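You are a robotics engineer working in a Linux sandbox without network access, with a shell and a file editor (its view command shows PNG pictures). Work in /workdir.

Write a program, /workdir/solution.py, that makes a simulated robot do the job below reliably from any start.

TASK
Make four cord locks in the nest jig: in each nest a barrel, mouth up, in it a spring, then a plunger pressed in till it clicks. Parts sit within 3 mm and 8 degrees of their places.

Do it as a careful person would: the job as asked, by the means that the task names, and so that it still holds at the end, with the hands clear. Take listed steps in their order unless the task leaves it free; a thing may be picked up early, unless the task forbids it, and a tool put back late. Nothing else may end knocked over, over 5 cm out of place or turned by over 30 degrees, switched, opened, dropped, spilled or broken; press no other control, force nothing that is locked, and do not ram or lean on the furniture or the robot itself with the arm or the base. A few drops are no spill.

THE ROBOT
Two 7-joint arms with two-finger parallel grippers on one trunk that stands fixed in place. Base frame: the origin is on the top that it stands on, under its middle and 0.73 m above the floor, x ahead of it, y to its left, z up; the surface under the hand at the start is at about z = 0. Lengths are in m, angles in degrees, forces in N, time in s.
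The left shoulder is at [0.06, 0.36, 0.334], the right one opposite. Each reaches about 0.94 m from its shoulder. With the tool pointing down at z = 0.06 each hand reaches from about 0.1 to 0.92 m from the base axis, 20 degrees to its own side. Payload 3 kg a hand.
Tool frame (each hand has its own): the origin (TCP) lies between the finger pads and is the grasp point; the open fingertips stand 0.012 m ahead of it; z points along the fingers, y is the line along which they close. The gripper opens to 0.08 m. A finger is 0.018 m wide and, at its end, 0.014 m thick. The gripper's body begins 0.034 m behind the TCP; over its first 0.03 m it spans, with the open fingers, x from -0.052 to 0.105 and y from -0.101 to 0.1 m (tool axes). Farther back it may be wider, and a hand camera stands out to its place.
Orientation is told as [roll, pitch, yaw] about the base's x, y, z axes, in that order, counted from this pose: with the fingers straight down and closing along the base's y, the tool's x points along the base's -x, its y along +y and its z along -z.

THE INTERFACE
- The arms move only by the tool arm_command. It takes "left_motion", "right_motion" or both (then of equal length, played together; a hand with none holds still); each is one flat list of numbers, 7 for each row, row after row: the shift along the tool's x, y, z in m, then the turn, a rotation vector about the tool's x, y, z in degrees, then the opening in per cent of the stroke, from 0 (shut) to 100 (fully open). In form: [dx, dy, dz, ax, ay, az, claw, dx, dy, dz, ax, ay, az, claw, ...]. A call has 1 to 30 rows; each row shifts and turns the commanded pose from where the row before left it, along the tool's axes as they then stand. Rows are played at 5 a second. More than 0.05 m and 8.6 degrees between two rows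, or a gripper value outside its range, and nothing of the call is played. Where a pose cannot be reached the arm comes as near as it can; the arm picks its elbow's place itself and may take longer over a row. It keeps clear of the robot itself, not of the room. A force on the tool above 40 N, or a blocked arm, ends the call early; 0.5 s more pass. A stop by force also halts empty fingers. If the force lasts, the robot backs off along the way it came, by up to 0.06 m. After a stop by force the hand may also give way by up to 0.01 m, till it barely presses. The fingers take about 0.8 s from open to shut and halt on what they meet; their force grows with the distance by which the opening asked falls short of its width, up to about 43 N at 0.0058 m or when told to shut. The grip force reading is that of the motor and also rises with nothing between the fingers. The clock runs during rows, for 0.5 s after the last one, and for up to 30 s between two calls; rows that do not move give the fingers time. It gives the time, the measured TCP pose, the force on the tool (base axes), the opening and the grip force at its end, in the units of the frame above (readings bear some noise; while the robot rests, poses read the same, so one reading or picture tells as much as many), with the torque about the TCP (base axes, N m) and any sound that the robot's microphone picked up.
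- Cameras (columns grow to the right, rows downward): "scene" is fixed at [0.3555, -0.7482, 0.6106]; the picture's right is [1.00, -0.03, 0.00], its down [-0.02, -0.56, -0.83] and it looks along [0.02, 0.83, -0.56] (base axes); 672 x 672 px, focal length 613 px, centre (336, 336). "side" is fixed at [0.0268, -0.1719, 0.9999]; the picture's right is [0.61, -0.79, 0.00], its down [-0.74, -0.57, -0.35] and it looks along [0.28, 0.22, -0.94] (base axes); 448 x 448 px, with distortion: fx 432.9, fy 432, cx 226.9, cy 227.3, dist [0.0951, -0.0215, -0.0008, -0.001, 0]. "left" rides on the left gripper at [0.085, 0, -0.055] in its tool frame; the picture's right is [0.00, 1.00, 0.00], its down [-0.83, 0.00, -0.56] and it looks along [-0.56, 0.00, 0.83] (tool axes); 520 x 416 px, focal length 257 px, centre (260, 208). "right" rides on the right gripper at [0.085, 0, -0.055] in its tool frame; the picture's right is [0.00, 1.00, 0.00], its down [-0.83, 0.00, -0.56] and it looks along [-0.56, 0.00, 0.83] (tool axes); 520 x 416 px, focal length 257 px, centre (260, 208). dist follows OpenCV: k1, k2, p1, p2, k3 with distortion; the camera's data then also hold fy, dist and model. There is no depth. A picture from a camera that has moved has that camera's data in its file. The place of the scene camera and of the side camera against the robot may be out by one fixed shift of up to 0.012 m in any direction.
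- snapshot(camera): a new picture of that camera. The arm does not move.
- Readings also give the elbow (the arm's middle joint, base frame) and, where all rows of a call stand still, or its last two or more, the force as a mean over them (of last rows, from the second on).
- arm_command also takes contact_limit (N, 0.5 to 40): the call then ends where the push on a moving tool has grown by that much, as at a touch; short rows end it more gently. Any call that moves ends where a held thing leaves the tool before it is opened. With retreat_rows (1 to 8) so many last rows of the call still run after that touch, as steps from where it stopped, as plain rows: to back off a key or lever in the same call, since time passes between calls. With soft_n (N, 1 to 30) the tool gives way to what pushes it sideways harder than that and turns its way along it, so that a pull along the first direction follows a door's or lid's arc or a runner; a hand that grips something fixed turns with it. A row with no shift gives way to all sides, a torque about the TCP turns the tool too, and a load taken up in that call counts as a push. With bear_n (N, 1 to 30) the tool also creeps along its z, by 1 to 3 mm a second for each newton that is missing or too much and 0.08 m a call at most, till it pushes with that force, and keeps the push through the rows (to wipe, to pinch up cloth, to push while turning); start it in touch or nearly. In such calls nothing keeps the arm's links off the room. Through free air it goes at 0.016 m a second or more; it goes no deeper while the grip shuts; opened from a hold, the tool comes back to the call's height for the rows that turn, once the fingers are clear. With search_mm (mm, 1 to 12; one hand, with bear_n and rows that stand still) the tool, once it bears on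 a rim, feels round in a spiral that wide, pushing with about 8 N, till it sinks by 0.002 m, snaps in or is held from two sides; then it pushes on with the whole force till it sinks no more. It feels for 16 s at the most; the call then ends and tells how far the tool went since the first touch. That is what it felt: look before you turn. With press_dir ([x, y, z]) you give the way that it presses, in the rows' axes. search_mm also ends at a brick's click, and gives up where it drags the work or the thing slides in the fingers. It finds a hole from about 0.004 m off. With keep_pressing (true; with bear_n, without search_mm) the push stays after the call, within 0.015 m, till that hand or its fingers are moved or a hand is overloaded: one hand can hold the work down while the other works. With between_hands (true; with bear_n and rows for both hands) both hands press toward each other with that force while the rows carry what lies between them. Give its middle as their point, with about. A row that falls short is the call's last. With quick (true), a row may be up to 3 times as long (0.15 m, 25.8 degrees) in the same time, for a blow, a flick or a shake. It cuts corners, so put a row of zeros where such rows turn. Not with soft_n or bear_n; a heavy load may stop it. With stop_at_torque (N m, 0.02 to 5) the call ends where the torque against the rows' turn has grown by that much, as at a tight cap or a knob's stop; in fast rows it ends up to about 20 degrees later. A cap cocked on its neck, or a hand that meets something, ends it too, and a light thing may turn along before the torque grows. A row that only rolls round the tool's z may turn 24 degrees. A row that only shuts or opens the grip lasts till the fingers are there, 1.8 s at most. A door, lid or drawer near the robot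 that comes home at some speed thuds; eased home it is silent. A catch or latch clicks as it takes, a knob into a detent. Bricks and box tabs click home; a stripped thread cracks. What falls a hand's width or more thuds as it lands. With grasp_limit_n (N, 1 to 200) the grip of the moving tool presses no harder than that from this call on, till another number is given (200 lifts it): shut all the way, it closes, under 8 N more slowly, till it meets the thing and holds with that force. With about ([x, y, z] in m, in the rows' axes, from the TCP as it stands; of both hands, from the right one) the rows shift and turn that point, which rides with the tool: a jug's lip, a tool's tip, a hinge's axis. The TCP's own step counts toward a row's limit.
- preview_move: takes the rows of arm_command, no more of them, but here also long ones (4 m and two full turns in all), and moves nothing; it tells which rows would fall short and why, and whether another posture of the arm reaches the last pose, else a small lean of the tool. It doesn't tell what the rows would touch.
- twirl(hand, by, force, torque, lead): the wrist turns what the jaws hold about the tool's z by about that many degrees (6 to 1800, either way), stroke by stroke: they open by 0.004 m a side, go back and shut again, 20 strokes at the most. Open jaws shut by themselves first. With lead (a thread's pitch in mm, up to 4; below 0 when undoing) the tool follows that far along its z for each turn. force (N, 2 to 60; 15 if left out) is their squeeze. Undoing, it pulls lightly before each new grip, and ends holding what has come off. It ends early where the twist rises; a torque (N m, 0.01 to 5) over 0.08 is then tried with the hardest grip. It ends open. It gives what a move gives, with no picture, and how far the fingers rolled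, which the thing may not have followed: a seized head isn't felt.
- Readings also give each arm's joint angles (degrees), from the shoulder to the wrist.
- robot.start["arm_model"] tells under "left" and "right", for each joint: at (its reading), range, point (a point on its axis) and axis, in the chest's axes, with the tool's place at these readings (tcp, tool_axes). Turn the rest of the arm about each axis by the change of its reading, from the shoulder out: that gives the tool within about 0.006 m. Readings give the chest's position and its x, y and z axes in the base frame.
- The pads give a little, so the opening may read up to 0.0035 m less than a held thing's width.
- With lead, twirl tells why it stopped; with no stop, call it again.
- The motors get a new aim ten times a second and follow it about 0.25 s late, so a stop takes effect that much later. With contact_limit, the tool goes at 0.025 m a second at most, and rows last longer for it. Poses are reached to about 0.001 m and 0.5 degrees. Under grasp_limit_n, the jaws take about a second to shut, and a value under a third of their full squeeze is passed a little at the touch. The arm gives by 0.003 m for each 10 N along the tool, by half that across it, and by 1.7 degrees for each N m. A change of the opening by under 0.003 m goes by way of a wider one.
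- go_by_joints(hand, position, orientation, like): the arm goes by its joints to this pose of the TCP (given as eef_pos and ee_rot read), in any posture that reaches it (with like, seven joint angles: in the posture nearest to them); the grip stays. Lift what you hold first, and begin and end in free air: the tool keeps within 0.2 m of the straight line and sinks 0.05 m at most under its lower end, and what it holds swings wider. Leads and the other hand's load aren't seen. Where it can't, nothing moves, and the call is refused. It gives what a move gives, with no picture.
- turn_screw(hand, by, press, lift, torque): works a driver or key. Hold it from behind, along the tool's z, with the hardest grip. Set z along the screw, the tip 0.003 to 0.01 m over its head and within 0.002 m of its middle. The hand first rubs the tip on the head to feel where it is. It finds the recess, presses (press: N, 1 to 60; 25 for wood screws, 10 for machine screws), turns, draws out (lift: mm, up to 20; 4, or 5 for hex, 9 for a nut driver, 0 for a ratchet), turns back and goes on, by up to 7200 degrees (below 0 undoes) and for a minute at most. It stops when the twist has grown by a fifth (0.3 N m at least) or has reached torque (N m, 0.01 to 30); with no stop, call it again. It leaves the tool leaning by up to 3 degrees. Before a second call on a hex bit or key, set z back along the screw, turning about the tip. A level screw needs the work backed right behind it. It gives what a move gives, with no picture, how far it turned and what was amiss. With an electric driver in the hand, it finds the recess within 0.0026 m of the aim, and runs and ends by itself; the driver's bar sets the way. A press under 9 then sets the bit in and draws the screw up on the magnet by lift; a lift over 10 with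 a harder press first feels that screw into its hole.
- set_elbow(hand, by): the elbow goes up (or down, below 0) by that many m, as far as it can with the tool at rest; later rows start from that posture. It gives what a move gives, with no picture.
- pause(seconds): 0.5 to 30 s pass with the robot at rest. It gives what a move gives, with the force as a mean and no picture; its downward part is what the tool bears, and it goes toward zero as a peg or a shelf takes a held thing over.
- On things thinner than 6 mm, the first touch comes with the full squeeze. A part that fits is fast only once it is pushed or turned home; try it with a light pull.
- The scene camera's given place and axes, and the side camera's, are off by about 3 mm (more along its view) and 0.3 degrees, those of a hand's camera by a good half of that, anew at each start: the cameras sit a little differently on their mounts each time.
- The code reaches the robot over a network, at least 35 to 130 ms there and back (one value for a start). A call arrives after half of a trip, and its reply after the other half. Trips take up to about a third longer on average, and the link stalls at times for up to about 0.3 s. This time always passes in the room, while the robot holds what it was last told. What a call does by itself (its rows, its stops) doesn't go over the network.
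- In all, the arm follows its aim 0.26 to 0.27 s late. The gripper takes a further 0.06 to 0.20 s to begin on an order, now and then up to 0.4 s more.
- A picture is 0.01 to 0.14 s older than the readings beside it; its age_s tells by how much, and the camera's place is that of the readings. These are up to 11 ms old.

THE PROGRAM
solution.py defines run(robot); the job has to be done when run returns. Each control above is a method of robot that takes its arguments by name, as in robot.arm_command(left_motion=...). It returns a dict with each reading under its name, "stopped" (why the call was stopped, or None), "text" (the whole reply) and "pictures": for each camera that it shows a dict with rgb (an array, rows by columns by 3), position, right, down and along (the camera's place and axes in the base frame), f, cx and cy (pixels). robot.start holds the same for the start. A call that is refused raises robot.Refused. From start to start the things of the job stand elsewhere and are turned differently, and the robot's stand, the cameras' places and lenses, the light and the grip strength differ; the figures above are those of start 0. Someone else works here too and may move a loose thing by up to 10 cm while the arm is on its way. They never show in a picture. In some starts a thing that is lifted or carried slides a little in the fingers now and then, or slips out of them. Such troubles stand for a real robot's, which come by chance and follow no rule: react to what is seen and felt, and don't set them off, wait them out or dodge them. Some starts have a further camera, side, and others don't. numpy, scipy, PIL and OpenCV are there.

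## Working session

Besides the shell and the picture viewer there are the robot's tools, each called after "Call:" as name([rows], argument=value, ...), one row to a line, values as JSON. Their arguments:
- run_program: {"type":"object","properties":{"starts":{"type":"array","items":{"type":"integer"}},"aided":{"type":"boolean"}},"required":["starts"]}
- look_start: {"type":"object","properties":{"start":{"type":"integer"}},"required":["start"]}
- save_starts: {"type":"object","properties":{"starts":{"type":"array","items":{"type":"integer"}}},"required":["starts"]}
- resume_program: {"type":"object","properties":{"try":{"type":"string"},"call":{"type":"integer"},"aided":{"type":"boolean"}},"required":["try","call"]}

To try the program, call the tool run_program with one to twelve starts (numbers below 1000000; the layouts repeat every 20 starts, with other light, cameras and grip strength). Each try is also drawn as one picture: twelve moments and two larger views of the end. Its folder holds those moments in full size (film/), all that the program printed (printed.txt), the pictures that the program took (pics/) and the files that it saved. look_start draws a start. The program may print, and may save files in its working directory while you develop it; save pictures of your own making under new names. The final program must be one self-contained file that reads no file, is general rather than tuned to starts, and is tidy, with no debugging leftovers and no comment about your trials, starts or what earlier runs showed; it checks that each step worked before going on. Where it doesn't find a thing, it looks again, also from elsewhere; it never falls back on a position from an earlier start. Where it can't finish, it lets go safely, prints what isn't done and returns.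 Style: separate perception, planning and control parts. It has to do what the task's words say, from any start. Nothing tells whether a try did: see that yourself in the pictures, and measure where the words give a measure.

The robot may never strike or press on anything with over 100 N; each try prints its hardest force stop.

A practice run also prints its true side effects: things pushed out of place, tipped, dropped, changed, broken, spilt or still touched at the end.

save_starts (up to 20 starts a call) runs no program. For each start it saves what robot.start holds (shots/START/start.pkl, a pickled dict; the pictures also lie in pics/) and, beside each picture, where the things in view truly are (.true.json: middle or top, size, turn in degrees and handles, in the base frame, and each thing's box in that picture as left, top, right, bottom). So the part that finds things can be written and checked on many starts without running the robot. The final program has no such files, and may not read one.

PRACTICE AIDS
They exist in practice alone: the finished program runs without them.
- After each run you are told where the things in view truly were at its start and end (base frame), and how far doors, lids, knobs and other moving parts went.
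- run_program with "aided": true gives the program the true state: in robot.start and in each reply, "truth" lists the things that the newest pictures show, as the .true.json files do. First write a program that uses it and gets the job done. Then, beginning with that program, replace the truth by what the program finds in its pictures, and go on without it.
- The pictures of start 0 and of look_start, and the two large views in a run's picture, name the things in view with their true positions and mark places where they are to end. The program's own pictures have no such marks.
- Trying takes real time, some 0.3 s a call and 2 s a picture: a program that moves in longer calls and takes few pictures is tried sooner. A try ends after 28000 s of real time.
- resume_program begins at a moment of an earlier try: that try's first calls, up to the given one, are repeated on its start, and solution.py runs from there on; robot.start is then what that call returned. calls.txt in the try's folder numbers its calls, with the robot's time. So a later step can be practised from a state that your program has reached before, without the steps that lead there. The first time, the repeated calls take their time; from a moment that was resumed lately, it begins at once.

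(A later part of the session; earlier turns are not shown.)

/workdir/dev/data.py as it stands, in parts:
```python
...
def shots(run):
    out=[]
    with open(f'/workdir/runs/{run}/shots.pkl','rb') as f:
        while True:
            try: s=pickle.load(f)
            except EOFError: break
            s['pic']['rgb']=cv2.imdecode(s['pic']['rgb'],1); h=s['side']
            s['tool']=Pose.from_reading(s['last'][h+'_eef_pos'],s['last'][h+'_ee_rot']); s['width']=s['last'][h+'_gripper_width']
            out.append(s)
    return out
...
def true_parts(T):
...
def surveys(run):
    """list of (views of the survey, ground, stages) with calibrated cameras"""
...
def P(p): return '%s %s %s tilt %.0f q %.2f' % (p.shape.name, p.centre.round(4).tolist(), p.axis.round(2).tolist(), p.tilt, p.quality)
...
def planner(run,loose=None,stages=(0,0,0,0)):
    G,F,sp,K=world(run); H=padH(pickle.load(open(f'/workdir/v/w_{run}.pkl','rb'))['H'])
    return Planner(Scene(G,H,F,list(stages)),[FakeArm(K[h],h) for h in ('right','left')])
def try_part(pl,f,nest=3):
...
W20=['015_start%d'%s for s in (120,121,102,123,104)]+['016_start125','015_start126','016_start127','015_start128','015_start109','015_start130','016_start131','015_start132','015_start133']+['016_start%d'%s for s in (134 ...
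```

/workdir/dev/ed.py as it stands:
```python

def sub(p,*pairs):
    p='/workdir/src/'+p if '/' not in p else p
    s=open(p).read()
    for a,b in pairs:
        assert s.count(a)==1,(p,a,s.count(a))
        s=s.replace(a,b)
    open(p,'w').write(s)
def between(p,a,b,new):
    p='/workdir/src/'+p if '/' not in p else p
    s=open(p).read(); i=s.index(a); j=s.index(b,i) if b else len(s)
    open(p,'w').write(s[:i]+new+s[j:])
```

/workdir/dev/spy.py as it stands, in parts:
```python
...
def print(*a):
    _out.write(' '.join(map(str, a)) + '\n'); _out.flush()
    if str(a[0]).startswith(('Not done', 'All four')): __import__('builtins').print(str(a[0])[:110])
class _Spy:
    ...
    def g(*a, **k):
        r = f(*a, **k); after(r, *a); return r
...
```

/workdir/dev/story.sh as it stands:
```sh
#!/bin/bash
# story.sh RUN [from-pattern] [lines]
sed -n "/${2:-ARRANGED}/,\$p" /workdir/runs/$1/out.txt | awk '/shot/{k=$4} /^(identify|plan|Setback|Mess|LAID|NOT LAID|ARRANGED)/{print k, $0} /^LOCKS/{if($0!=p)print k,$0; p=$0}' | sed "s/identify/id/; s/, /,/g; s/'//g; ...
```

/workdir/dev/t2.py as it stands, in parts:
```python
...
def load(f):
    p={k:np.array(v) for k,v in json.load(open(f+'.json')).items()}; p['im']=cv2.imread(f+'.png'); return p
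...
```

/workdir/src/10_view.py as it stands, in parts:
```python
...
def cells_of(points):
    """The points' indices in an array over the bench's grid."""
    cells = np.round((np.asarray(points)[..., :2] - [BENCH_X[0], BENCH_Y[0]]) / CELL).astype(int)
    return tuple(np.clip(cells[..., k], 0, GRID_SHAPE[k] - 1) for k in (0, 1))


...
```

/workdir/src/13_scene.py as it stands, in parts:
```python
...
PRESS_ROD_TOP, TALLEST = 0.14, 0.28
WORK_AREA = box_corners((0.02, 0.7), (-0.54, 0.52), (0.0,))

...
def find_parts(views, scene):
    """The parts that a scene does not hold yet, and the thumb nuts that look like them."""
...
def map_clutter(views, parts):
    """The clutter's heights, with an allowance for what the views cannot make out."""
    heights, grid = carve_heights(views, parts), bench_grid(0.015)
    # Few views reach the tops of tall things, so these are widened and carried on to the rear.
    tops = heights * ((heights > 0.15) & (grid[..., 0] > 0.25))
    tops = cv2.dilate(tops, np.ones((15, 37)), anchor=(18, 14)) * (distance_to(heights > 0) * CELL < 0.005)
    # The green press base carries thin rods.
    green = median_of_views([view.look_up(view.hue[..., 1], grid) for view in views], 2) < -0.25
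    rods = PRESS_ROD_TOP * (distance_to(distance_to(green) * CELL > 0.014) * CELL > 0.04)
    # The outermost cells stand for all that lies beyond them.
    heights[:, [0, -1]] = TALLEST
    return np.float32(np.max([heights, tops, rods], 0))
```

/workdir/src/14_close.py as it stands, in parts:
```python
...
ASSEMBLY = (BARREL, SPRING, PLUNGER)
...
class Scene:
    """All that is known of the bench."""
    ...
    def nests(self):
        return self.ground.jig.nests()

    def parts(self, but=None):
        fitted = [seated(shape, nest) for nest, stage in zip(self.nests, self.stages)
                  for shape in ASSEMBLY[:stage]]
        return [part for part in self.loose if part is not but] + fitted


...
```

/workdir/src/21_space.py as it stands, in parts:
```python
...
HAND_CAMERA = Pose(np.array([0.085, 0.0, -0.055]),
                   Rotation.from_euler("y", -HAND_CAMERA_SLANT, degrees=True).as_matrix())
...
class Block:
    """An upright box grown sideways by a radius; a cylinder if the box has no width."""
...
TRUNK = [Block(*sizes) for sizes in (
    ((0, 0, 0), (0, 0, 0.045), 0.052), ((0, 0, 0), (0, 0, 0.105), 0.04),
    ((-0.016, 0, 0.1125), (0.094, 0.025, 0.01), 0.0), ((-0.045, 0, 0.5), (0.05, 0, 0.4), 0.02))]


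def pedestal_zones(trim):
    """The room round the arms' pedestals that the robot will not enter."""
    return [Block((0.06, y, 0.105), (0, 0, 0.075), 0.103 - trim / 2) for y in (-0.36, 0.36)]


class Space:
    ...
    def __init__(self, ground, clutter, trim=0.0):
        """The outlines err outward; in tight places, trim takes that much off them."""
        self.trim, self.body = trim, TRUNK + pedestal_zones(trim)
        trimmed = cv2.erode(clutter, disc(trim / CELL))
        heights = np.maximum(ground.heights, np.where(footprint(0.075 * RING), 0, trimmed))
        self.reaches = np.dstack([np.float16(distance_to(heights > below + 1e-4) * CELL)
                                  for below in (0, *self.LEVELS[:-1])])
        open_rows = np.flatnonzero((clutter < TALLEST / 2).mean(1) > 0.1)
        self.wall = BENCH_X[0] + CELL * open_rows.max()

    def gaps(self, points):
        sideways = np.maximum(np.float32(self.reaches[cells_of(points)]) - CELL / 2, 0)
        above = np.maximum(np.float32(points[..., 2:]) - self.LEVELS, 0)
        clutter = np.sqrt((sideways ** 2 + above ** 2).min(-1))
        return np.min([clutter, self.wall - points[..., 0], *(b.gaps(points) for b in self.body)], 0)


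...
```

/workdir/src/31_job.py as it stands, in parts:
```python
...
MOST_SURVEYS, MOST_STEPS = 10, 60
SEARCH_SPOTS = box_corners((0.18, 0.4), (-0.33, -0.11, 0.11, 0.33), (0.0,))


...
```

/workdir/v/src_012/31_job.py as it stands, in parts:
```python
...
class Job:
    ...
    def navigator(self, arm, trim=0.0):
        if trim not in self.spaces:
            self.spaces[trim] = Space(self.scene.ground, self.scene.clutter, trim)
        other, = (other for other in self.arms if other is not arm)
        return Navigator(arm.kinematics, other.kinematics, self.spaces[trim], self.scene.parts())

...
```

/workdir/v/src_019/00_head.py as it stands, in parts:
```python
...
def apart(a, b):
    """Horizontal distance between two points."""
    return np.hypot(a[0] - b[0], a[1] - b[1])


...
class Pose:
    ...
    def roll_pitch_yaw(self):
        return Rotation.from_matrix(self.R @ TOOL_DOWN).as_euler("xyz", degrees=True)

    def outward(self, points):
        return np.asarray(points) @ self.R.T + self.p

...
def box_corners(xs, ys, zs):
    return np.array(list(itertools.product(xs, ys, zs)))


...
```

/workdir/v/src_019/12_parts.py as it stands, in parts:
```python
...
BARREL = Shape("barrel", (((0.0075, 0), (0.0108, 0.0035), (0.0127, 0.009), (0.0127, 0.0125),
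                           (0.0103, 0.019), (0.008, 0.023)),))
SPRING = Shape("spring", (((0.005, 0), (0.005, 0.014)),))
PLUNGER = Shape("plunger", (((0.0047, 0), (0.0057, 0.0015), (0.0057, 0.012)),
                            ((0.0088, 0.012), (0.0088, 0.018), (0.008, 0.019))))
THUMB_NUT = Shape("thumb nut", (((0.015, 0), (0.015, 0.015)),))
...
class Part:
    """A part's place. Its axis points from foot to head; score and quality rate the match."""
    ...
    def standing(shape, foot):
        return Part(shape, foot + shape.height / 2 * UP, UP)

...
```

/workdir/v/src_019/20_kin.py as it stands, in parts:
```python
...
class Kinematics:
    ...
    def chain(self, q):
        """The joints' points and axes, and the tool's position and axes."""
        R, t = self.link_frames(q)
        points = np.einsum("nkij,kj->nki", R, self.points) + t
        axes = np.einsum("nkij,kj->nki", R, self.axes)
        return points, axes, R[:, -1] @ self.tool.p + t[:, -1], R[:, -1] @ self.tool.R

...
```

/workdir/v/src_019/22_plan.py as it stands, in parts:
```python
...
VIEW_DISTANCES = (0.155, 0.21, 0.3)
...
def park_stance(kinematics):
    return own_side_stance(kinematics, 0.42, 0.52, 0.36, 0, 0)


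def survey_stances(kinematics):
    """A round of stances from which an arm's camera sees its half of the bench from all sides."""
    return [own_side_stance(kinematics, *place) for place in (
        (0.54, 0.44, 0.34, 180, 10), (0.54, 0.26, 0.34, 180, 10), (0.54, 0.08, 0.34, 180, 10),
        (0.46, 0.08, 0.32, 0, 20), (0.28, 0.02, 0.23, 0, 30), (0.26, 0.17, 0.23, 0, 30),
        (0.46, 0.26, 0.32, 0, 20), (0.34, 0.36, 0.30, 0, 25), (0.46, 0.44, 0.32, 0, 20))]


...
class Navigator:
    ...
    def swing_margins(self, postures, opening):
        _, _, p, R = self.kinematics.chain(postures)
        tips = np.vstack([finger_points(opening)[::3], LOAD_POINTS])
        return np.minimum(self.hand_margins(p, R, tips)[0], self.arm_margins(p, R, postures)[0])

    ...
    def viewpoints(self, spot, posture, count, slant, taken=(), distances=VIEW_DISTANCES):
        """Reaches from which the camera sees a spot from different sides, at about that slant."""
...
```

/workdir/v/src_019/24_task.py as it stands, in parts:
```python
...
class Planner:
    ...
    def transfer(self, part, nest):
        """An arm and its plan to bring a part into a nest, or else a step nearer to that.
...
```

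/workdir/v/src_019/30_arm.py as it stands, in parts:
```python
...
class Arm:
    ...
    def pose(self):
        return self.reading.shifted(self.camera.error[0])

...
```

View /workdir/v/a.png

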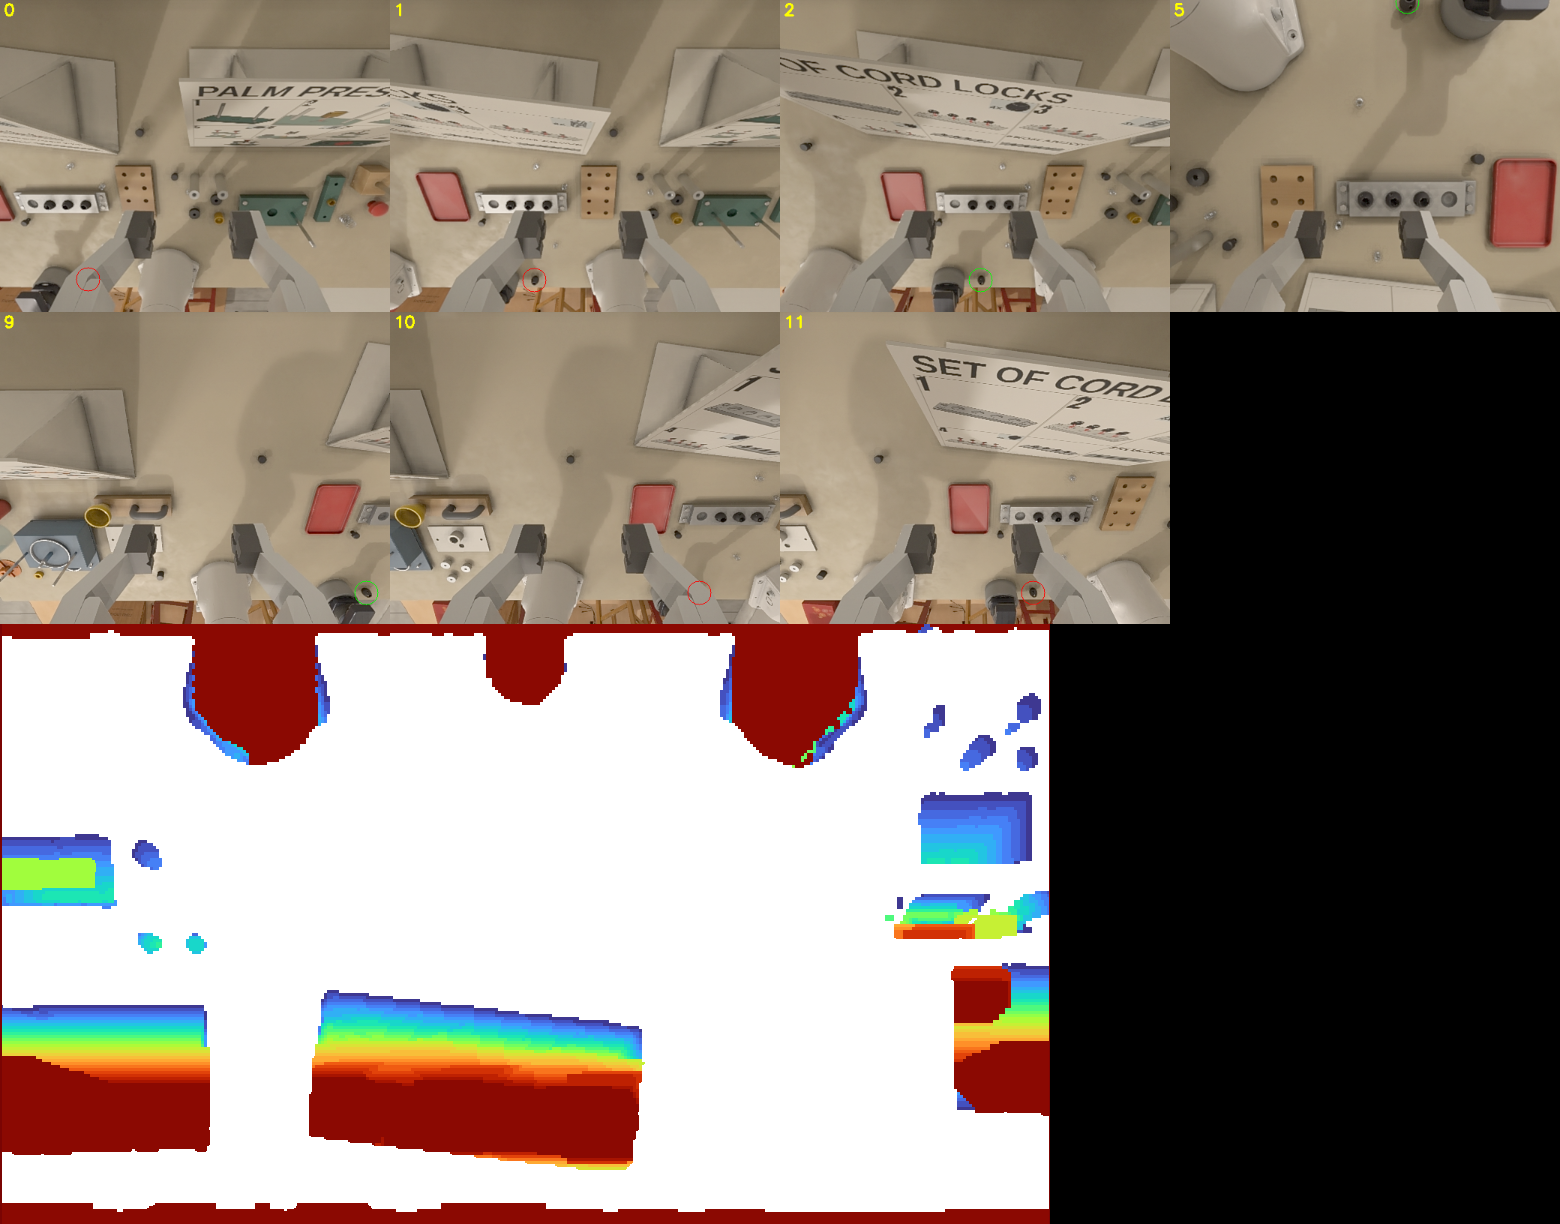

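```bash
cd /workdir/dev && python3 - <<'E'
import cv2,numpy as np,glob
ims=[]
for s in range(0,20):
    f=glob.glob(f'/workdir/shots/{s}/pics/*scene.png')
    ims.append(cv2.resize(cv2.imread(f[0]),(300,300)))
cv2.imwrite('../v/a.png',np.vstack([np.hstack(ims[i:i+5]) for i in range(0,20,5)]))
E
```

```text
(no output)
```

View /workdir/v/a.png

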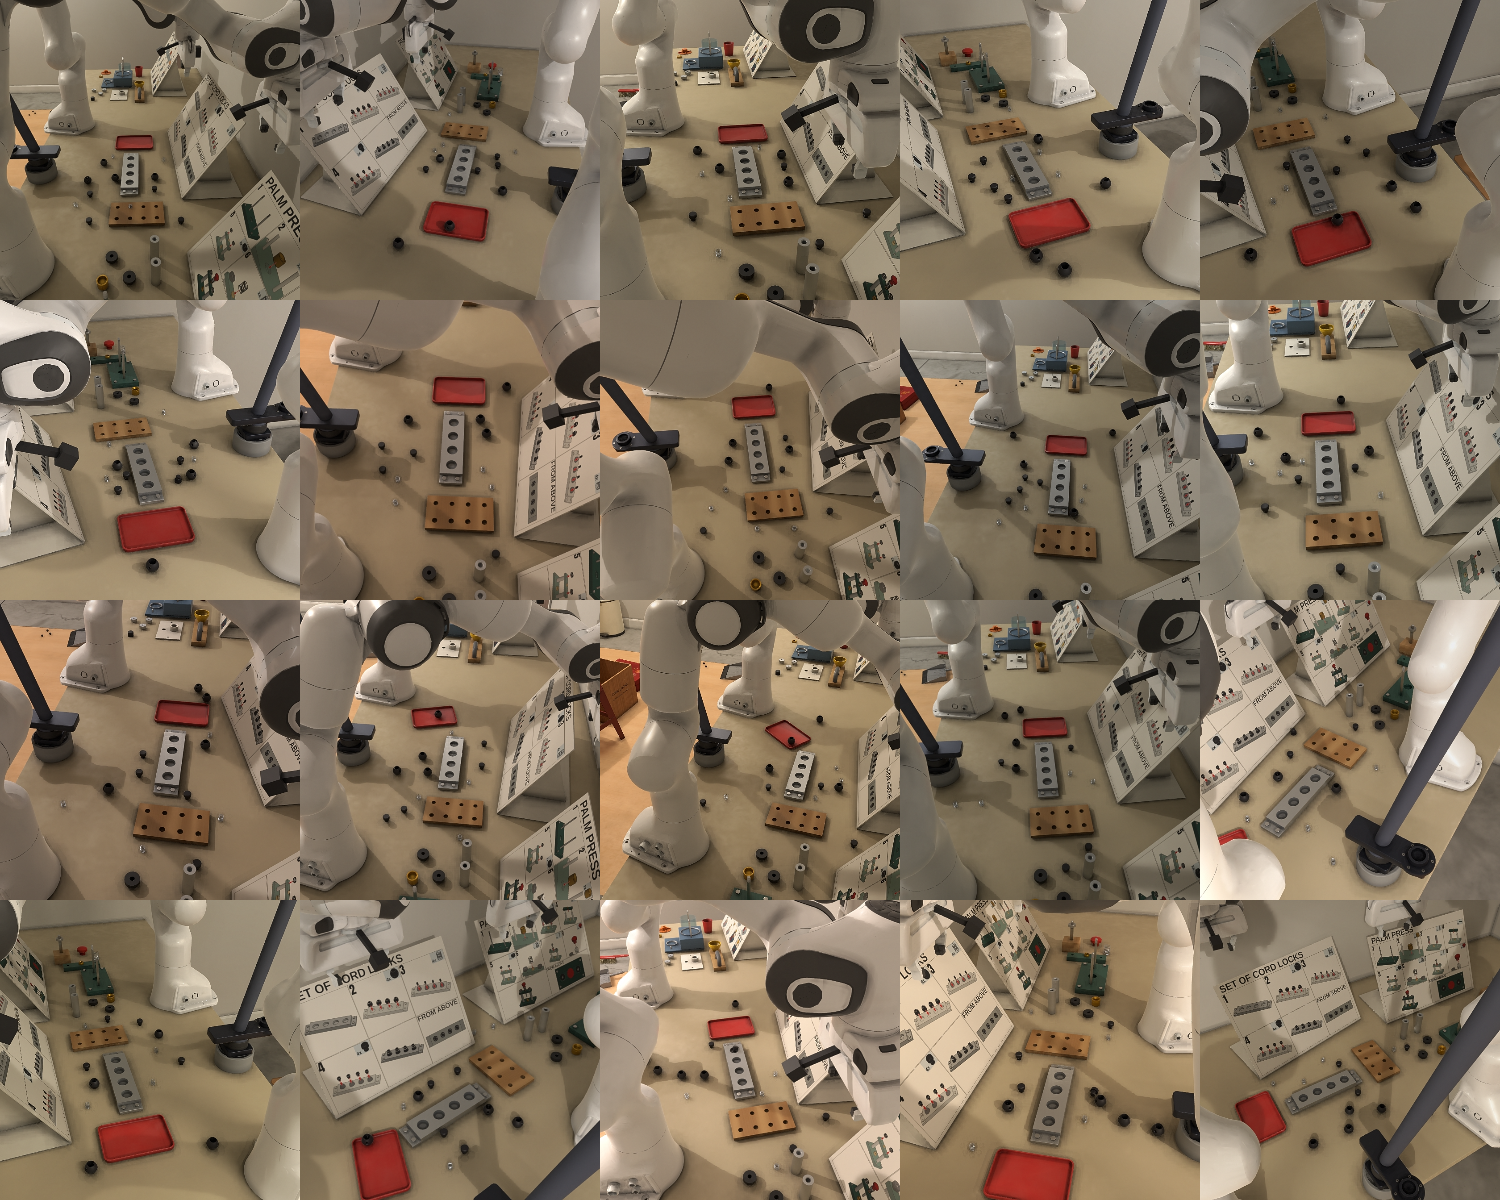

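```bash
cd /workdir && python3 - <<'E'
import sys; sys.path.insert(0,'dev')
from ed import *
sub('13_scene.py',('''WORK_AREA = box_corners((0.02, 0.7), (-0.54, 0.52), (0.0,))''','''WORK_AREA = box_corners((-0.03, 0.7), (-0.54, 0.52), (0.0,))'''),
('''    # The outermost cells stand for all that lies beyond them.
    heights[:, [0, -1]] = TALLEST
''','''    # The outermost cells stand for all that lies beyond: more clutter at the sides, air at the rear.
    rear = cells_of(WORK_AREA[0])[0]
    heights[:rear], heights[:, [0, -1]] = heights[rear], TALLEST
'''))
E
cd dev; cat > t92.py <<'E'
"""feasibility map of the rear region"""
from data import *
run=W20[17]; pl=planner(run); H=pl.scene.clutter; H[:12]=H[12]
sh=[BARREL,SPRING,PLUNGER][int(sys.argv[1])]
pl.scene.loose=[g for g in pl.scene.loose if g.shape is THUMB_NUT]; pl.scene.stages=[ASSEMBLY.index(sh)]*4
for x in (-.02,0.0,.03):
  for y in (-.08,-.104,-.14,-.18,-.22):
    f=Part.standing(sh,np.array([x,y,0])); pl.scene.loose.append(f)
    print(try_part(pl,f)[1],flush=True); pl.scene.loose.remove(f)
E
python3 t92.py 0 > ../v/o0 & python3 t92.py 2 > ../v/o1; wait; cat ../v/o0 ../v/o1
```

```text
Still running in the background as job /tmp/bash_jobs.1000/d95114af13f6 (pid 29167).
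```

```bash
cd /workdir; cat v/o0 v/o1
```

```text
b [-0.02 -0.08] 0 r c7.2 l34/34 x-3 h0.07 nest 3 rNone,4 v1,None 58s
b [-0.02  -0.104] 0 r c7.2 l28/28 x-6 h0.07 nest 3 rNone,4 v2,1 82s
b [-0.02 -0.14] 0 r c9.1 l54/54 x-7 h0.09 nest 3 rNone,4 v1,1 127s
b [-0.02 -0.18] 0 r c6.5 l44/44 x-3 h0.09 nest 3 rNone,4 v1,None 54s
b [-0.02 -0.22] 0 r c7.5 l44/44 x-3 h0.32 nest 3 rNone,4 v1,None 84s
b [ 0.   -0.08] 0 r c8.1 l-33/-33 x3 h0.09 nest 3 rNone,5 v1,1 19s
b [ 0.    -0.104] 0 r c5.8 l21/21 x0 h0.07 nest 3 rNone,4 v1,1 84s
p [-0.02 -0.08] 0 r c6.8 l34/34 x-3 h0.07 nest 3 rNone,4 v1,None 71s
p [-0.02  -0.104] 0 r c6.1 l28/28 x-6 h0.07 nest 3 rNone,4 v2,1 101s
p [-0.02 -0.14] 0 r c6.5 l49/49 x-3 h0.09 nest 3 rNone,4 v1,1 142s
p [-0.02 -0.18] 0 r c6.0 l49/49 x-6 h0.09 nest 3 rNone,4 v1,None 49s
p [-0.02 -0.22] 0 r c7.1 l44/44 x-3 h0.32 nest 3 rNone,4 v1,None 91s
p [ 0.   -0.08] 0 r c7.8 l-33/-33 x6 h0.09 nest 3 rNone,4 v1,1 21s
p [ 0.    -0.104] 0 r c6.8 l54/54 x-6 h0.09 nest 3 r1,1 v1,1 12s
```

```bash
kill -- -$(cat /tmp/bash_jobs.1000/d95114af13f6/pid); cd /workdir/dev; cat > t92.py <<'E'
"""plans in the rear region, saved for route tests"""
from data import *
import cProfile,pstats
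run=W20[17]; pl=planner(run); H=pl.scene.clutter; H[:12]=H[12]
k=int(sys.argv[1]); sh=[BARREL,PLUNGER][k]
pl.scene.loose=[g for g in pl.scene.loose if g.shape is THUMB_NUT]; pl.scene.stages=[ASSEMBLY.index(sh)]*4
out=[]; pr=cProfile.Profile()
for x,y in [(0,-.104),(-.02,-.18),(0,-.08),(-.02,-.104),(.01,-.14),(.01,-.18),(.01,-.22),(.03,-.09)][k::2]:
    f=Part.standing(sh,np.array([x,y,0])); pl.scene.loose.append(f)
    a,vp=pl.viewpoints(pl.arms,f.centre,2,34,(),VIEW_DISTANCES)
    pr.enable(); r=pl.transfer(f,3); pr.disable()
    for n,arm,h in [('v',a,v.hover) for v in vp]+([('p',r[0],r[1].pick.hover)] if r else []):
        out.append((sh.name,x,y,n,arm.side,h.pose.p,h.pose.R,h.posture)); print(x,y,n,arm.side,h.pose.p.round(3),h.pose.roll_pitch_yaw().round(),np.degrees(h.posture).round(),flush=True)
    pl.scene.loose.remove(f)
pickle.dump(out,open(f'../v/t92_{k}.pk','wb'))
if k: pstats.Stats(pr).sort_stats('cumtime').print_stats(16)
E
python3 t92.py 0 > ../v/o0 & python3 t92.py 1 > ../v/o1; wait; cat ../v/o0 ../v/o1 | cut -c1-130
```

```text
0 -0.104 v right [ 0.135 -0.055  0.165] [   0.  -20. -160.] [  69.  -15.    1.  162.   21.   48. -146.]
0 -0.104 p right [-0.002 -0.107  0.068] [   0.   21. -120.] [ 103.   -0.   -7.  170. -117.   14.  -28.]
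0 -0.08 v right [ 0.135 -0.031  0.165] [   0.  -20. -160.] [  71.  -11.    1.  158.   21.   48. -145.]
0 -0.08 p right [ 0.001 -0.082  0.092] [  0. -33. 120.] [ 109.   -6.   -5.  169.  151.   17. -166.]
0.01 -0.14 v left [ 0.145 -0.091  0.165] [   0.  -20. -160.] [  75.    2.    1.  145.   35.   37. -113.]
0.01 -0.14 p right [ 0.117 -0.14   0.092] [ 0. 49.  0.] [ 65.   1. -13. 166.  45.  58.  12.]
0.01 -0.22 v left [ 0.145 -0.171  0.165] [   0.  -20. -160.] [  76.   13.    2.  130.   32.   39. -108.]
0.01 -0.22 p right [ 0.013 -0.214  0.068] [ 0. 49. 60.] [ 91.   4.  -2. 170.  26.  54.   3.]
-0.02 -0.18 v right [-0.155 -0.131  0.163] [  0. -20. -20.] [ 139.  -12.   -3.  158.  -11.   53. -195.]
-0.02 -0.18 p right [-0.022 -0.179  0.092] [  0.  49. 150.] [126.   4.   2. 161. -19.  63.  -6.]
-0.02 -0.104 v right [ 0.115 -0.055  0.163] [   0.  -20. -160.] [  73.  -16.    1.  163.   22.   47. -144.]
-0.02 -0.104 v right [-0.178 -0.047  0.163] [  0. -20. -20.] [ 133.   -0.   -2.  145.  -12.   54. -201.]
-0.02 -0.104 p right [-0.02  -0.103  0.068] [   0.   28. -115.] [ 110.   -1.   -5.  170. -121.   21.  -20.]
0.01 -0.18 v right [ 0.12  -0.087  0.163] [   0.  -20. -140.] [  72.  -19.    1.  166.   14.   52. -158.]
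0.01 -0.18 v right [-0.17  -0.114  0.163] [  0. -20. -20.] [ 142.   -8.   -5.  154.  -11.   53. -196.]
0.01 -0.18 p right [ 0.008 -0.179  0.092] [  0.  49. 150.] [121.   2.   2. 164. -23.  61.  -7.]
0.03 -0.09 v left [ 0.165 -0.041  0.163] [   0.  -20. -160.] [  70.   -4.    1.  152.   35.   37. -118.]
0.03 -0.09 p left [ 0.079 -0.103  0.092] [  0.  44. -15.] [ 75.  24.   1. 127.  43.  62.  29.]
         62871421 function calls (62869815 primitive calls) in 127.111 seconds

   Ordered by: cumulative time
   List reduced from 282 to 16 due to restriction <16>

   ncalls  tottime  percall  cumtime  percall filename:lineno(function)
        4    0.001    0.000  127.235   31.809 <string>:1592(transfer)
       12    0.000    0.000  126.689   10.557 <string>:1508(plan_transfer)
1452/1374    0.001    0.000  126.668    0.092 {built-in method builtins.min}
       90    0.055    0.001  126.667    1.407 <string>:1528(<genexpr>)
     1336    0.015    0.000  123.419    0.092 <string>:1510(picks)
     1308    0.223    0.000  123.053    0.094 <string>:1248(reaches)
     5784    9.392    0.002   66.601    0.012 <string>:1003(solve)
    20028    5.534    0.000   50.637    0.003 <string>:1212(margins)
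     2307    0.221    0.000   47.808    0.021 <string>:1235(slides)
     7128    0.091    0.000   47.086    0.007 <string>:1222(hand_margins)
     1272    0.148    0.000   41.313    0.032 <string>:1026(natural)
   114504    1.310    0.000   28.953    0.000 <string>:981(chain)
   120288   16.461    0.000   27.529    0.000 <string>:969(link_frames)
    20028    7.982    0.000   24.933    0.001 <string>:1120(gaps)
   206052    6.506    0.000   12.093    0.000 <string>:1075(part_gaps)
   140196    0.080    0.000   11.279    0.000 <string>:1124(<genexpr>)
```

```bash
cd /workdir && python3 - <<'E'
import sys; sys.path.insert(0,'dev')
from ed import *
sub('13_scene.py',('''    # The outermost cells stand for all that lies beyond: more clutter at the sides, air at the rear.
    rear = cells_of(WORK_AREA[0])[0]
    heights[:rear], heights[:, [0, -1]] = heights[rear], TALLEST
''','''    # The outermost cells stand for all that lies beyond them.
    heights[:, [0, -1]] = TALLEST
'''))
E
cd dev; cat > t92.py <<'E'
"""feasibility map of the rear region"""
from data import *
run=W20[17]; pl=planner(run)
k=int(sys.argv[1]); sh=[BARREL,PLUNGER][k]
pl.scene.loose=[g for g in pl.scene.loose if g.shape is THUMB_NUT]; pl.scene.stages=[ASSEMBLY.index(sh)]*4
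for x,y in list(itertools.product((-.015,0.001,.03),(-.08,-.104,-.14,-.18,-.22)))[k::2]:
    f=Part.standing(sh,np.array([x,y,0])); pl.scene.loose.append(f)
    print(try_part(pl,f)[1],flush=True); pl.scene.loose.remove(f)
E
timeout 560 python3 t92.py 0 > ../v/o0 & timeout 560 python3 t92.py 1 > ../v/o1; wait; cat ../v/o0 ../v/o1
```

```text
b [-0.015 -0.08 ] 0 NONE v1 16s
b [-0.015 -0.14 ] 0 NONE v1 20s
b [-0.015 -0.22 ] 0 NONE v1 16s
b [ 0.001 -0.104] 0 r c8.2 l54/54 x-3 h0.09 nest 3 r1,1 v1,1 11s
b [ 0.001 -0.18 ] 0 NONE v1 18s
b [ 0.03 -0.08] 0 l c6.5 l44/44 x-3 h0.09 nest 3 r2,1 v1,1 6s
b [ 0.03 -0.14] 0 l c6.7 l38/38 x-3 h0.09 nest 3 r2,1 v1,1 6s
b [ 0.03 -0.22] 0 r c8.4 l49/49 x-3 h0.09 nest 3 r2,2 v1,2 9s
p [-0.015 -0.104] 0 NONE v1 28s
p [-0.015 -0.18 ] 0 NONE v0 22s
p [ 0.001 -0.08 ] 0 l c6.5 l44/44 x6 h0.09 nest None r2,2 v1,1 23s
p [ 0.001 -0.14 ] 0 r c7.0 l54/54 x-6 h0.09 nest 3 r1,1 v1,1 18s
p [ 0.001 -0.22 ] 0 NONE v1 22s
p [ 0.03  -0.104] 0 l c5.7 l38/38 x-6 h0.09 nest 3 r2,1 v1,1 8s
p [ 0.03 -0.18] 0 r c6.4 l54/54 x-6 h0.09 nest 3 r1,1 v1,1 3s
```

```bash
cd /workdir && python3 - <<'E'
import sys; sys.path.insert(0,'dev')
from ed import *
sub('13_scene.py',('''    # The outermost cells stand for all that lies beyond them.
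    heights[:, [0, -1]] = TALLEST
''','''    # The outermost cells stand for all that lies beyond: more clutter at the sides, air at the rear.
    rear = cells_of(WORK_AREA[0])[0]
    heights[:rear], heights[:, [0, -1]] = heights[rear], TALLEST
'''))
sub('21_space.py',('''0.4), 0.02))]
''','''0.4), 0.02))]
UNSEEN_REAR = Block((-1.08, 0, 0), (1, 2, TALLEST), 0.0)
'''),('trim, TRUNK + pedestal_zones(trim)','trim, [*TRUNK, *pedestal_zones(trim), UNSEEN_REAR]'),('self.trim, self.body','self.trim, self.blocks'),('in self.body','in self.blocks'))
E
cd dev; sed -i 's/^run=W20\[17\]; pl=planner(run)$/run=W20[17]; pl=planner(run); H=pl.scene.clutter; H[:10]=H[10]/' t92.py
timeout 560 python3 t92.py 0 > ../v/o0 & timeout 560 python3 t92.py 1 > ../v/o1; wait; cat ../v/o0 ../v/o1
```

```text
b [-0.015 -0.08 ] 0 NONE v1 20s
b [-0.015 -0.14 ] 0 NONE v1 54s
b [-0.015 -0.22 ] 0 NONE v1 18s
b [ 0.001 -0.104] 0 r c8.1 l54/54 x-3 h0.09 nest 3 r1,1 v1,1 26s
b [ 0.001 -0.18 ] 0 NONE v1 49s
b [ 0.03 -0.08] 0 r c6.5 l-29/-29 x3 h0.09 nest 3 rNone,5 v1,1 20s
b [ 0.03 -0.14] 0 l c6.7 l38/38 x-3 h0.09 nest 3 r2,1 v1,1 9s
b [ 0.03 -0.22] 0 r c8.6 l49/49 x-6 h0.07 nest 3 rNone,4 v1,2 12s
p [-0.015 -0.104] 0 NONE v1 78s
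p [-0.015 -0.18 ] 0 NONE v0 32s
p [ 0.001 -0.08 ] 0 l c6.5 l44/44 x6 h0.09 nest None r2,2 v1,1 44s
p [ 0.001 -0.14 ] 0 r c7.0 l54/54 x-6 h0.09 nest 3 r1,1 v1,1 42s
p [ 0.001 -0.22 ] 0 NONE v1 27s
p [ 0.03  -0.104] 0 l c5.7 l38/38 x-6 h0.09 nest 3 r2,1 v1,1 11s
p [ 0.03 -0.18] 0 r c6.4 l54/54 x-6 h0.09 nest 3 r1,1 v1,1 6s
```

```bash
cd /workdir && python3 - <<'E'
import sys; sys.path.insert(0,'dev')
from ed import *
sub('13_scene.py',('''    # The outermost cells stand for all that lies beyond: more clutter at the sides, air at the rear.
    rear = cells_of(WORK_AREA[0])[0]
    heights[:rear], heights[:, [0, -1]] = heights[rear], TALLEST
''','''    # The outermost cells stand for all that lies beyond them.
    heights[:, [0, -1]] = TALLEST
'''),('(-0.03, 0.7)','(-0.02, 0.7)'))
sub('21_space.py',('''UNSEEN_REAR = Block((-1.08, 0, 0), (1, 2, TALLEST), 0.0)
''',''),('trim, [*TRUNK, *pedestal_zones(trim), UNSEEN_REAR]','trim, TRUNK + pedestal_zones(trim)'),('self.trim, self.blocks','self.trim, self.body'),('in self.blocks','in self.body'))
sub('22_plan.py',('(0.28, 0.02, 0.23, 0, 30), (0.26, 0.17, 0.23, 0, 30)','(0.28, 0.02, 0.23, 0, 22), (0.26, 0.16, 0.23, 0, 23)'))
sub('31_job.py',('''SEARCH_SPOTS = box_corners((0.18, 0.4), (-0.33, -0.11, 0.11, 0.33), (0.0,))
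''','''SEARCH_SPOTS = [*box_corners((0.18, 0.4), (-0.33, -0.11, 0.11, 0.33), (0.0,)),
                *box_corners((0.06,), (-0.16, 0.16), (0.0,))]
'''))
E
cd dev; cat > t93.py <<'E'
from data import *
for run in W20:
    pl=planner(run); s=''
    for a in pl.arms:
        n=pl.navigator(a); S=[park_stance(a.kinematics)]+survey_stances(a.kinematics)+[park_stance(a.kinematics)]
        m=[n.swing_margins(np.linspace(u.posture,v.posture,25),.04).min() for u,v in zip(S,S[1:])]
        err=max(np.linalg.norm(a.kinematics.chain(u.posture[None])[2][0]-u.pose.p) for u in S)
        s+=' %s e%.4f'%((np.array(m)*1000).round().astype(int).tolist(),err)
    f=pickle.load(open(f'/workdir/runs/{run}/shots.pkl','rb'))['pic']
    print(run[-3:],s.replace(', ',' '),round(f['f']),f['cy'])
print(np.degrees([u.posture for u in S]).round())
E
python3 t93.py
```

```text
120  [42 41 43 36 74 93 93 91 73 73] e0.0000 [92 42 42 36 74 93 73 73 91 92] e0.0000 257 208.0
121  [43 42 43 40 79 93 75 75 75 75] e0.0000 [60 85 46 45 83 93 93 91 73 59] e0.0000 257 208.0
102  [42 41 42 34 72 93 75 75 73 73] e0.0000 [92 41 42 34 72 93 73 73 91 92] e0.0000 257 208.0
123  [40 39 41 33 70 93 71 71 69 69] e0.0000 [53 45 41 33 70 93 85 85 85 85] e0.0000 257 208.0
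104  [40 39 39 28 65 93 66 68 69 69] e0.0000 [53 45 39 28 65 93 85 85 85 85] e0.0000 257 208.0
125  [43 42 43 45 83 93 75 75 75 75] e0.0000 [92 43 43 40 79 93 75 75 91 92] e0.0000 257 208.0
126  [43 42 43 38 77 92 75 75 75 75] e0.0000 [89 81 44 40 79 93 93 91 91 92] e0.0000 257 208.0
127  [42 41 42 34 72 93 93 91 73 73] e0.0000 [92 49 45 43 81 93 86 86 91 92] e0.0000 257 208.0
128  [42 41 45 43 81 93 83 83 73 73] e0.0000 [92 79 44 40 79 93 93 91 91 92] e0.0000 257 208.0
109  [39 39 41 33 70 93 72 74 68 68] e0.0000 [53 45 41 31 69 93 85 85 85 85] e0.0000 257 208.0
130  [42 42 46 43 81 92 92 91 73 73] e0.0000 [89 40 41 36 74 92 69 70 90 90] e0.0000 257 208.0
131  [42 41 42 34 72 92 84 87 73 73] e0.0000 [92 71 43 36 74 92 92 91 91 92] e0.0000 257 208.0
132  [43 42 44 40 79 93 93 91 75 75] e0.0000 [92 43 43 38 77 93 77 77 91 92] e0.0000 257 208.0
133  [42 41 44 40 79 93 93 91 73 73] e0.0000 [92 43 43 38 77 93 77 77 91 92] e0.0000 257 208.0
134  [40 39 40 31 69 93 67 69 69 69] e0.0000 [53 45 40 30 67 93 85 85 85 85] e0.0000 257 208.0
115  [43 42 43 36 74 93 75 75 75 75] e0.0000 [89 72 42 34 72 93 93 91 91 92] e0.0000 257 208.0
116  [42 41 42 34 72 93 73 73 73 73] e0.0000 [60 85 42 34 72 93 93 91 72 57] e0.0000 257 208.0
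137  [43 41 41 34 72 93 71 71 75 75] e0.0000 [71 81 43 38 77 93 93 91 72 71] e0.0000 257 208.0
138  [42 42 43 40 79 93 75 75 73 73] e0.0000 [89 81 46 45 83 93 93 91 91 92] e0.0000 257 208.0
119  [42 41 43 38 77 93 81 81 73 73] e0.0000 [92 74 42 34 72 93 93 91 91 92] e0.0000 257 208.0
[[ -24.  -28.    0.  143.   -0.   65.  -24.]
 [   4.  -16.  -14.  137.   -3.   48. -187.]
 [  12.  -15.    0.  137.   -3.   49. -166.]
 [  32.   -3.   -0.  123.   -7.   51. -145.]
 [  31.    1.    0.  117.   10.   79.   28.]
 [  50.   -8.    0.  143.   19.   61.   39.]
 [  36.  -28.    1.  161.   15.   67.   28.]
 [  12.  -11.    0.  130.    4.   80.   11.]
 [  -0.  -30.    0.  150.   -0.   84.   -0.]
 [ -10.  -11.   -0.  130.   -3.   80.   -9.]
 [ -24.  -28.    0.  143.   -0.   65.  -24.]]
```

```bash
cd /workdir && python3 - <<'E'
import sys; sys.path.insert(0,'dev')
from ed import *
sub('22_plan.py',('(0.28, 0.02, 0.23, 0, 22), (0.26, 0.16, 0.23, 0, 23)','(0.27, 0.02, 0.23, 0, 38), (0.23, 0.16, 0.23, 0, 36)'))
E
cd dev; sed -i 's/for run in W20:/for run in W20[2:5]:/' t93.py; cat >> t93.py <<'E'
for u in S[5:7]:
    e=u.pose.outward(HAND_CAMERA.p); l=u.pose.roll_pitch_yaw()[1]; print(e, e[0]+e[2]*np.tan(np.radians(34-l-39)), e[0]+e[2]*np.tan(np.radians(34-l+39)))
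E
python3 t93.py
```

```text
102  [42 41 42 34 71 96 75 75 73 73] e0.0000 [92 41 42 34 71 96 73 73 91 92] e0.0000 257 208.0
123  [40 39 41 33 69 96 71 71 69 69] e0.0000 [53 45 41 33 69 96 85 85 85 85] e0.0000 257 208.0
104  [40 39 39 28 62 96 65 68 69 69] e0.0000 [53 45 39 28 62 96 85 85 85 85] e0.0000 257 208.0
[[ -24.  -28.    0.  143.    0.   65.  -24.]
 [   5.  -16.  -14.  137.   -3.   48. -187.]
 [  12.  -15.    0.  137.   -3.   49. -166.]
 [  32.   -3.   -0.  124.   -7.   51. -145.]
 [  31.    1.    0.  117.   10.   79.   28.]
 [  46.   -1.    0.  136.   28.   75.   32.]
 [  35.  -24.    1.  158.   21.   77.   25.]
 [  12.  -11.    0.  130.    4.   80.   11.]
 [   0.  -30.   -0.  150.    0.   84.    0.]
 [ -10.  -11.   -0.  131.   -3.   80.   -9.]
 [ -24.  -28.    0.  143.    0.   65.  -24.]]
[0.2369 0.02   0.3257] -0.06681341525712647 0.4649183282278975
[0.1936 0.16   0.3245] -0.08848501483946544 0.4380581440608192
```

```bash
cd /workdir/dev; cat > t94.py <<'E'
"""finds in survey k of a run"""
from data import *
run=sys.argv[1]; SV=surveys(run)
for k in map(int,sys.argv[2].split(',')):
    V,G,st,S=SV[k]
    sc=Scene(G,None,[],st); sc.clutter=map_clutter(V[:18],sc.parts()); print('survey',k,len(V),st)
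    for f in find_parts(V,sc): print('  ',P(f))
    print('  T',[(s.name,c.round(3).tolist(),t.get('tilt')) for s,c,t in true_parts(sum((s['truth'] or [] for s in S),[])) if s is not THUMB_NUT and min(apart(c,n) for n in G.jig.nests())>.004])
E
python3 t94.py 021_start217 1,4; ../dev/story.sh 021_start225 slipped 30;  python3 t94.py 021_start225 1
```

```text
survey 1 26 [1, 1, 1, 0]
   thumb nut [0.316, -0.4945, 0.0075] [0.0, 0.0, 1.0] tilt 0 q 0.92
   thumb nut [0.2711, -0.4395, 0.0075] [0.0, 0.0, 1.0] tilt 0 q 1.04
   barrel [0.0043, -0.1036, 0.0115] [0.0, 0.0, 1.0] tilt 0 q 1.02
   plunger [0.3339, 0.5154, 0.0095] [0.0, 0.0, 1.0] tilt 0 q 0.64
   plunger [0.2405, 0.0122, 0.0095] [0.0, 0.0, 1.0] tilt 0 q 1.55
   plunger [0.4919, -0.323, 0.0095] [0.0, 0.0, 1.0] tilt 0 q 1.30
   plunger [0.3832, -0.3924, 0.0095] [0.0, 0.0, 1.0] tilt 0 q 1.28
   plunger [0.4579, 0.2915, 0.0095] [0.0, 0.0, 1.0] tilt 0 q 1.35
   spring [0.4072, -0.1474, 0.007] [0.0, 0.0, 1.0] tilt 0 q 0.81
   spring [0.3351, -0.4254, 0.007] [0.0, 0.0, 1.0] tilt 0 q 0.73
   spring [0.3517, -0.2122, 0.007] [0.0, 0.0, 1.0] tilt 0 q 0.67
   spring [0.1504, -0.1778, 0.007] [0.0, 0.0, 1.0] tilt 0 q 0.69
  T [('spring', [0.15, -0.177, 0.007], 0), ('barrel', [0.001, -0.104, 0.012], 0), ('spring', [0.335, -0.426, 0.007], 0), ('spring', [0.352, -0.212, 0.007], 0), ('spring', [0.407, -0.147, 0.007], 0), ('plunger', [0.24, 0.013, 0.01], 0), ('plunger', [0.492, -0.323, 0.01], 0), ('plunger', [0.458, 0.292, 0.01], 0), ('plunger', [0.383, -0.393, 0.01], 0)]
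survey 4 42 [3, 3, 3, 0]
   thumb nut [0.2706, -0.4406, 0.0075] [0.0, 0.0, 1.0] tilt 0 q 1.06
   thumb nut [0.3161, -0.4943, 0.0075] [0.0, 0.0, 1.0] tilt 0 q 0.67
   barrel [0.0023, -0.1047, 0.0115] [-0.0, -0.0, -1.0] tilt 180 q 1.13
   plunger [0.3341, 0.515, 0.0095] [0.0, 0.0, 1.0] tilt 0 q 0.61
   plunger [0.3836, -0.3929, 0.0095] [0.0, 0.0, 1.0] tilt 0 q 1.39
   spring [0.3519, -0.2125, 0.007] [0.0, 0.0, 1.0] tilt 0 q 0.71
   spring [-0.0135, -0.0661, 0.005] [0.71, 0.71, 0.0] tilt 90 q 0.32
   spring [0.0141, 0.2839, 0.005] [1.0, 0.0, 0.0] tilt 90 q 0.17
   spring [0.4701, -0.5441, 0.005] [1.0, 0.0, 0.0] tilt 90 q 0.81
   spring [-0.0239, 0.2936, 0.005] [1.0, 0.0, 0.0] tilt 90 q 0.16
   spring [0.5771, -0.4443, 0.005] [0.0, 1.0, 0.0] tilt 90 q 0.58
   spring [-0.0121, 0.2901, 0.005] [1.0, 0.0, 0.0] tilt 90 q 0.08
   spring [0.006, 0.2839, 0.007] [0.0, 0.0, 1.0] tilt 0 q 0.01
  T [('barrel', [0.001, -0.104, 0.012], 0), ('spring', [0.352, -0.212, 0.007], 0), ('plunger', [0.383, -0.393, 0.01], 0)]
  the plunger slipped out of the fingers.
118 LOCKS [2,2,2,2]
120 id 2 plunger [.375,.115,.009] [.0,.0,1.0] tilt 0 q 1.66
120 plan (right,lean,0,.0,put,[.0,.0,45.0],[.306,-.018,.024],0,1.5)
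124 LOCKS [3,2,2,2]
126 id 2 plunger [.348,.066,.009] [.0,.0,1.0] tilt 0 q 1.59
126 plan (right,lean,0,.0,put,[.0,.0,-135.0],[.306,.027,.024],1,2.0)
130 LOCKS [3,3,2,2]
132 id 2 plunger [.206,.035,.009] [.0,.0,1.0] tilt 0 q 1.72
132 plan (right,lean,0,.0,put,[.0,.0,-120.0],[.306,.072,.024],2,1.3)
136 LOCKS [3,3,3,2]
138 id 2 plunger [.389,.459,.012] [-.218,-.453,-.864] tilt 150 q 1.75
140 id 4 plunger [.385,.454,.007] [.723,.63,.284] tilt 74 q 1.59
140 plan (left,lean,-24,.0,put,[-.0,50.0,45.0],[.312,.38,.0],None,1.8)
143 id 2 plunger [.313,.379,.009] [.0,.0,1.0] tilt 0 q 1.88
143 plan (left,lean,-24,.003,put,[.0,-24.0,120.0],[.306,.117,.024],3,3.1)
146  the plunger has slid in the fingers.
146  a plunger is missing.
174 id 2 plunger [.557,.320,.008] [-.469,.877,.102] tilt 84 q 1.76
175 id 3 plunger [.557,.320,.008] [-.477,.869,.133] tilt 82 q 1.67
175 plan (left,lean,-33,.0,put,[.0,49.0,45.0],[.312,.38,.0],None,2.7)
178 id 2 plunger [.315,.380,.009] [.0,.0,1.0] tilt 0 q 1.91
178 plan (left,lean,-24,.003,put,[.0,-24.0,120.0],[.306,.117,.024],3,3.0)
185 LOCKS [3,3,3,3]
survey 1 26 [2, 2, 2, 2]
   thumb nut [0.2716, -0.292, 0.0075] [0.0, 0.0, 1.0] tilt 0 q 1.21
   thumb nut [0.3163, -0.3467, 0.0075] [0.0, 0.0, 1.0] tilt 0 q 1.22
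   plunger [0.3497, 0.0674, 0.0095] [0.0, 0.0, 1.0] tilt 0 q 1.58
   plunger [0.2076, 0.0354, 0.0095] [0.0, 0.0, 1.0] tilt 0 q 1.58
   plunger [0.3759, 0.1151, 0.0095] [0.0, 0.0, 1.0] tilt 0 q 1.67
   plunger [0.3871, 0.4549, 0.0095] [-0.0, -0.0, -1.0] tilt 180 q 1.27
  T [('plunger', [0.376, 0.116, 0.01], 0), ('plunger', [0.206, 0.036, 0.01], 0), ('plunger', [0.349, 0.068, 0.01], 0), ('plunger', [0.385, 0.455, 0.008], 72)]
```

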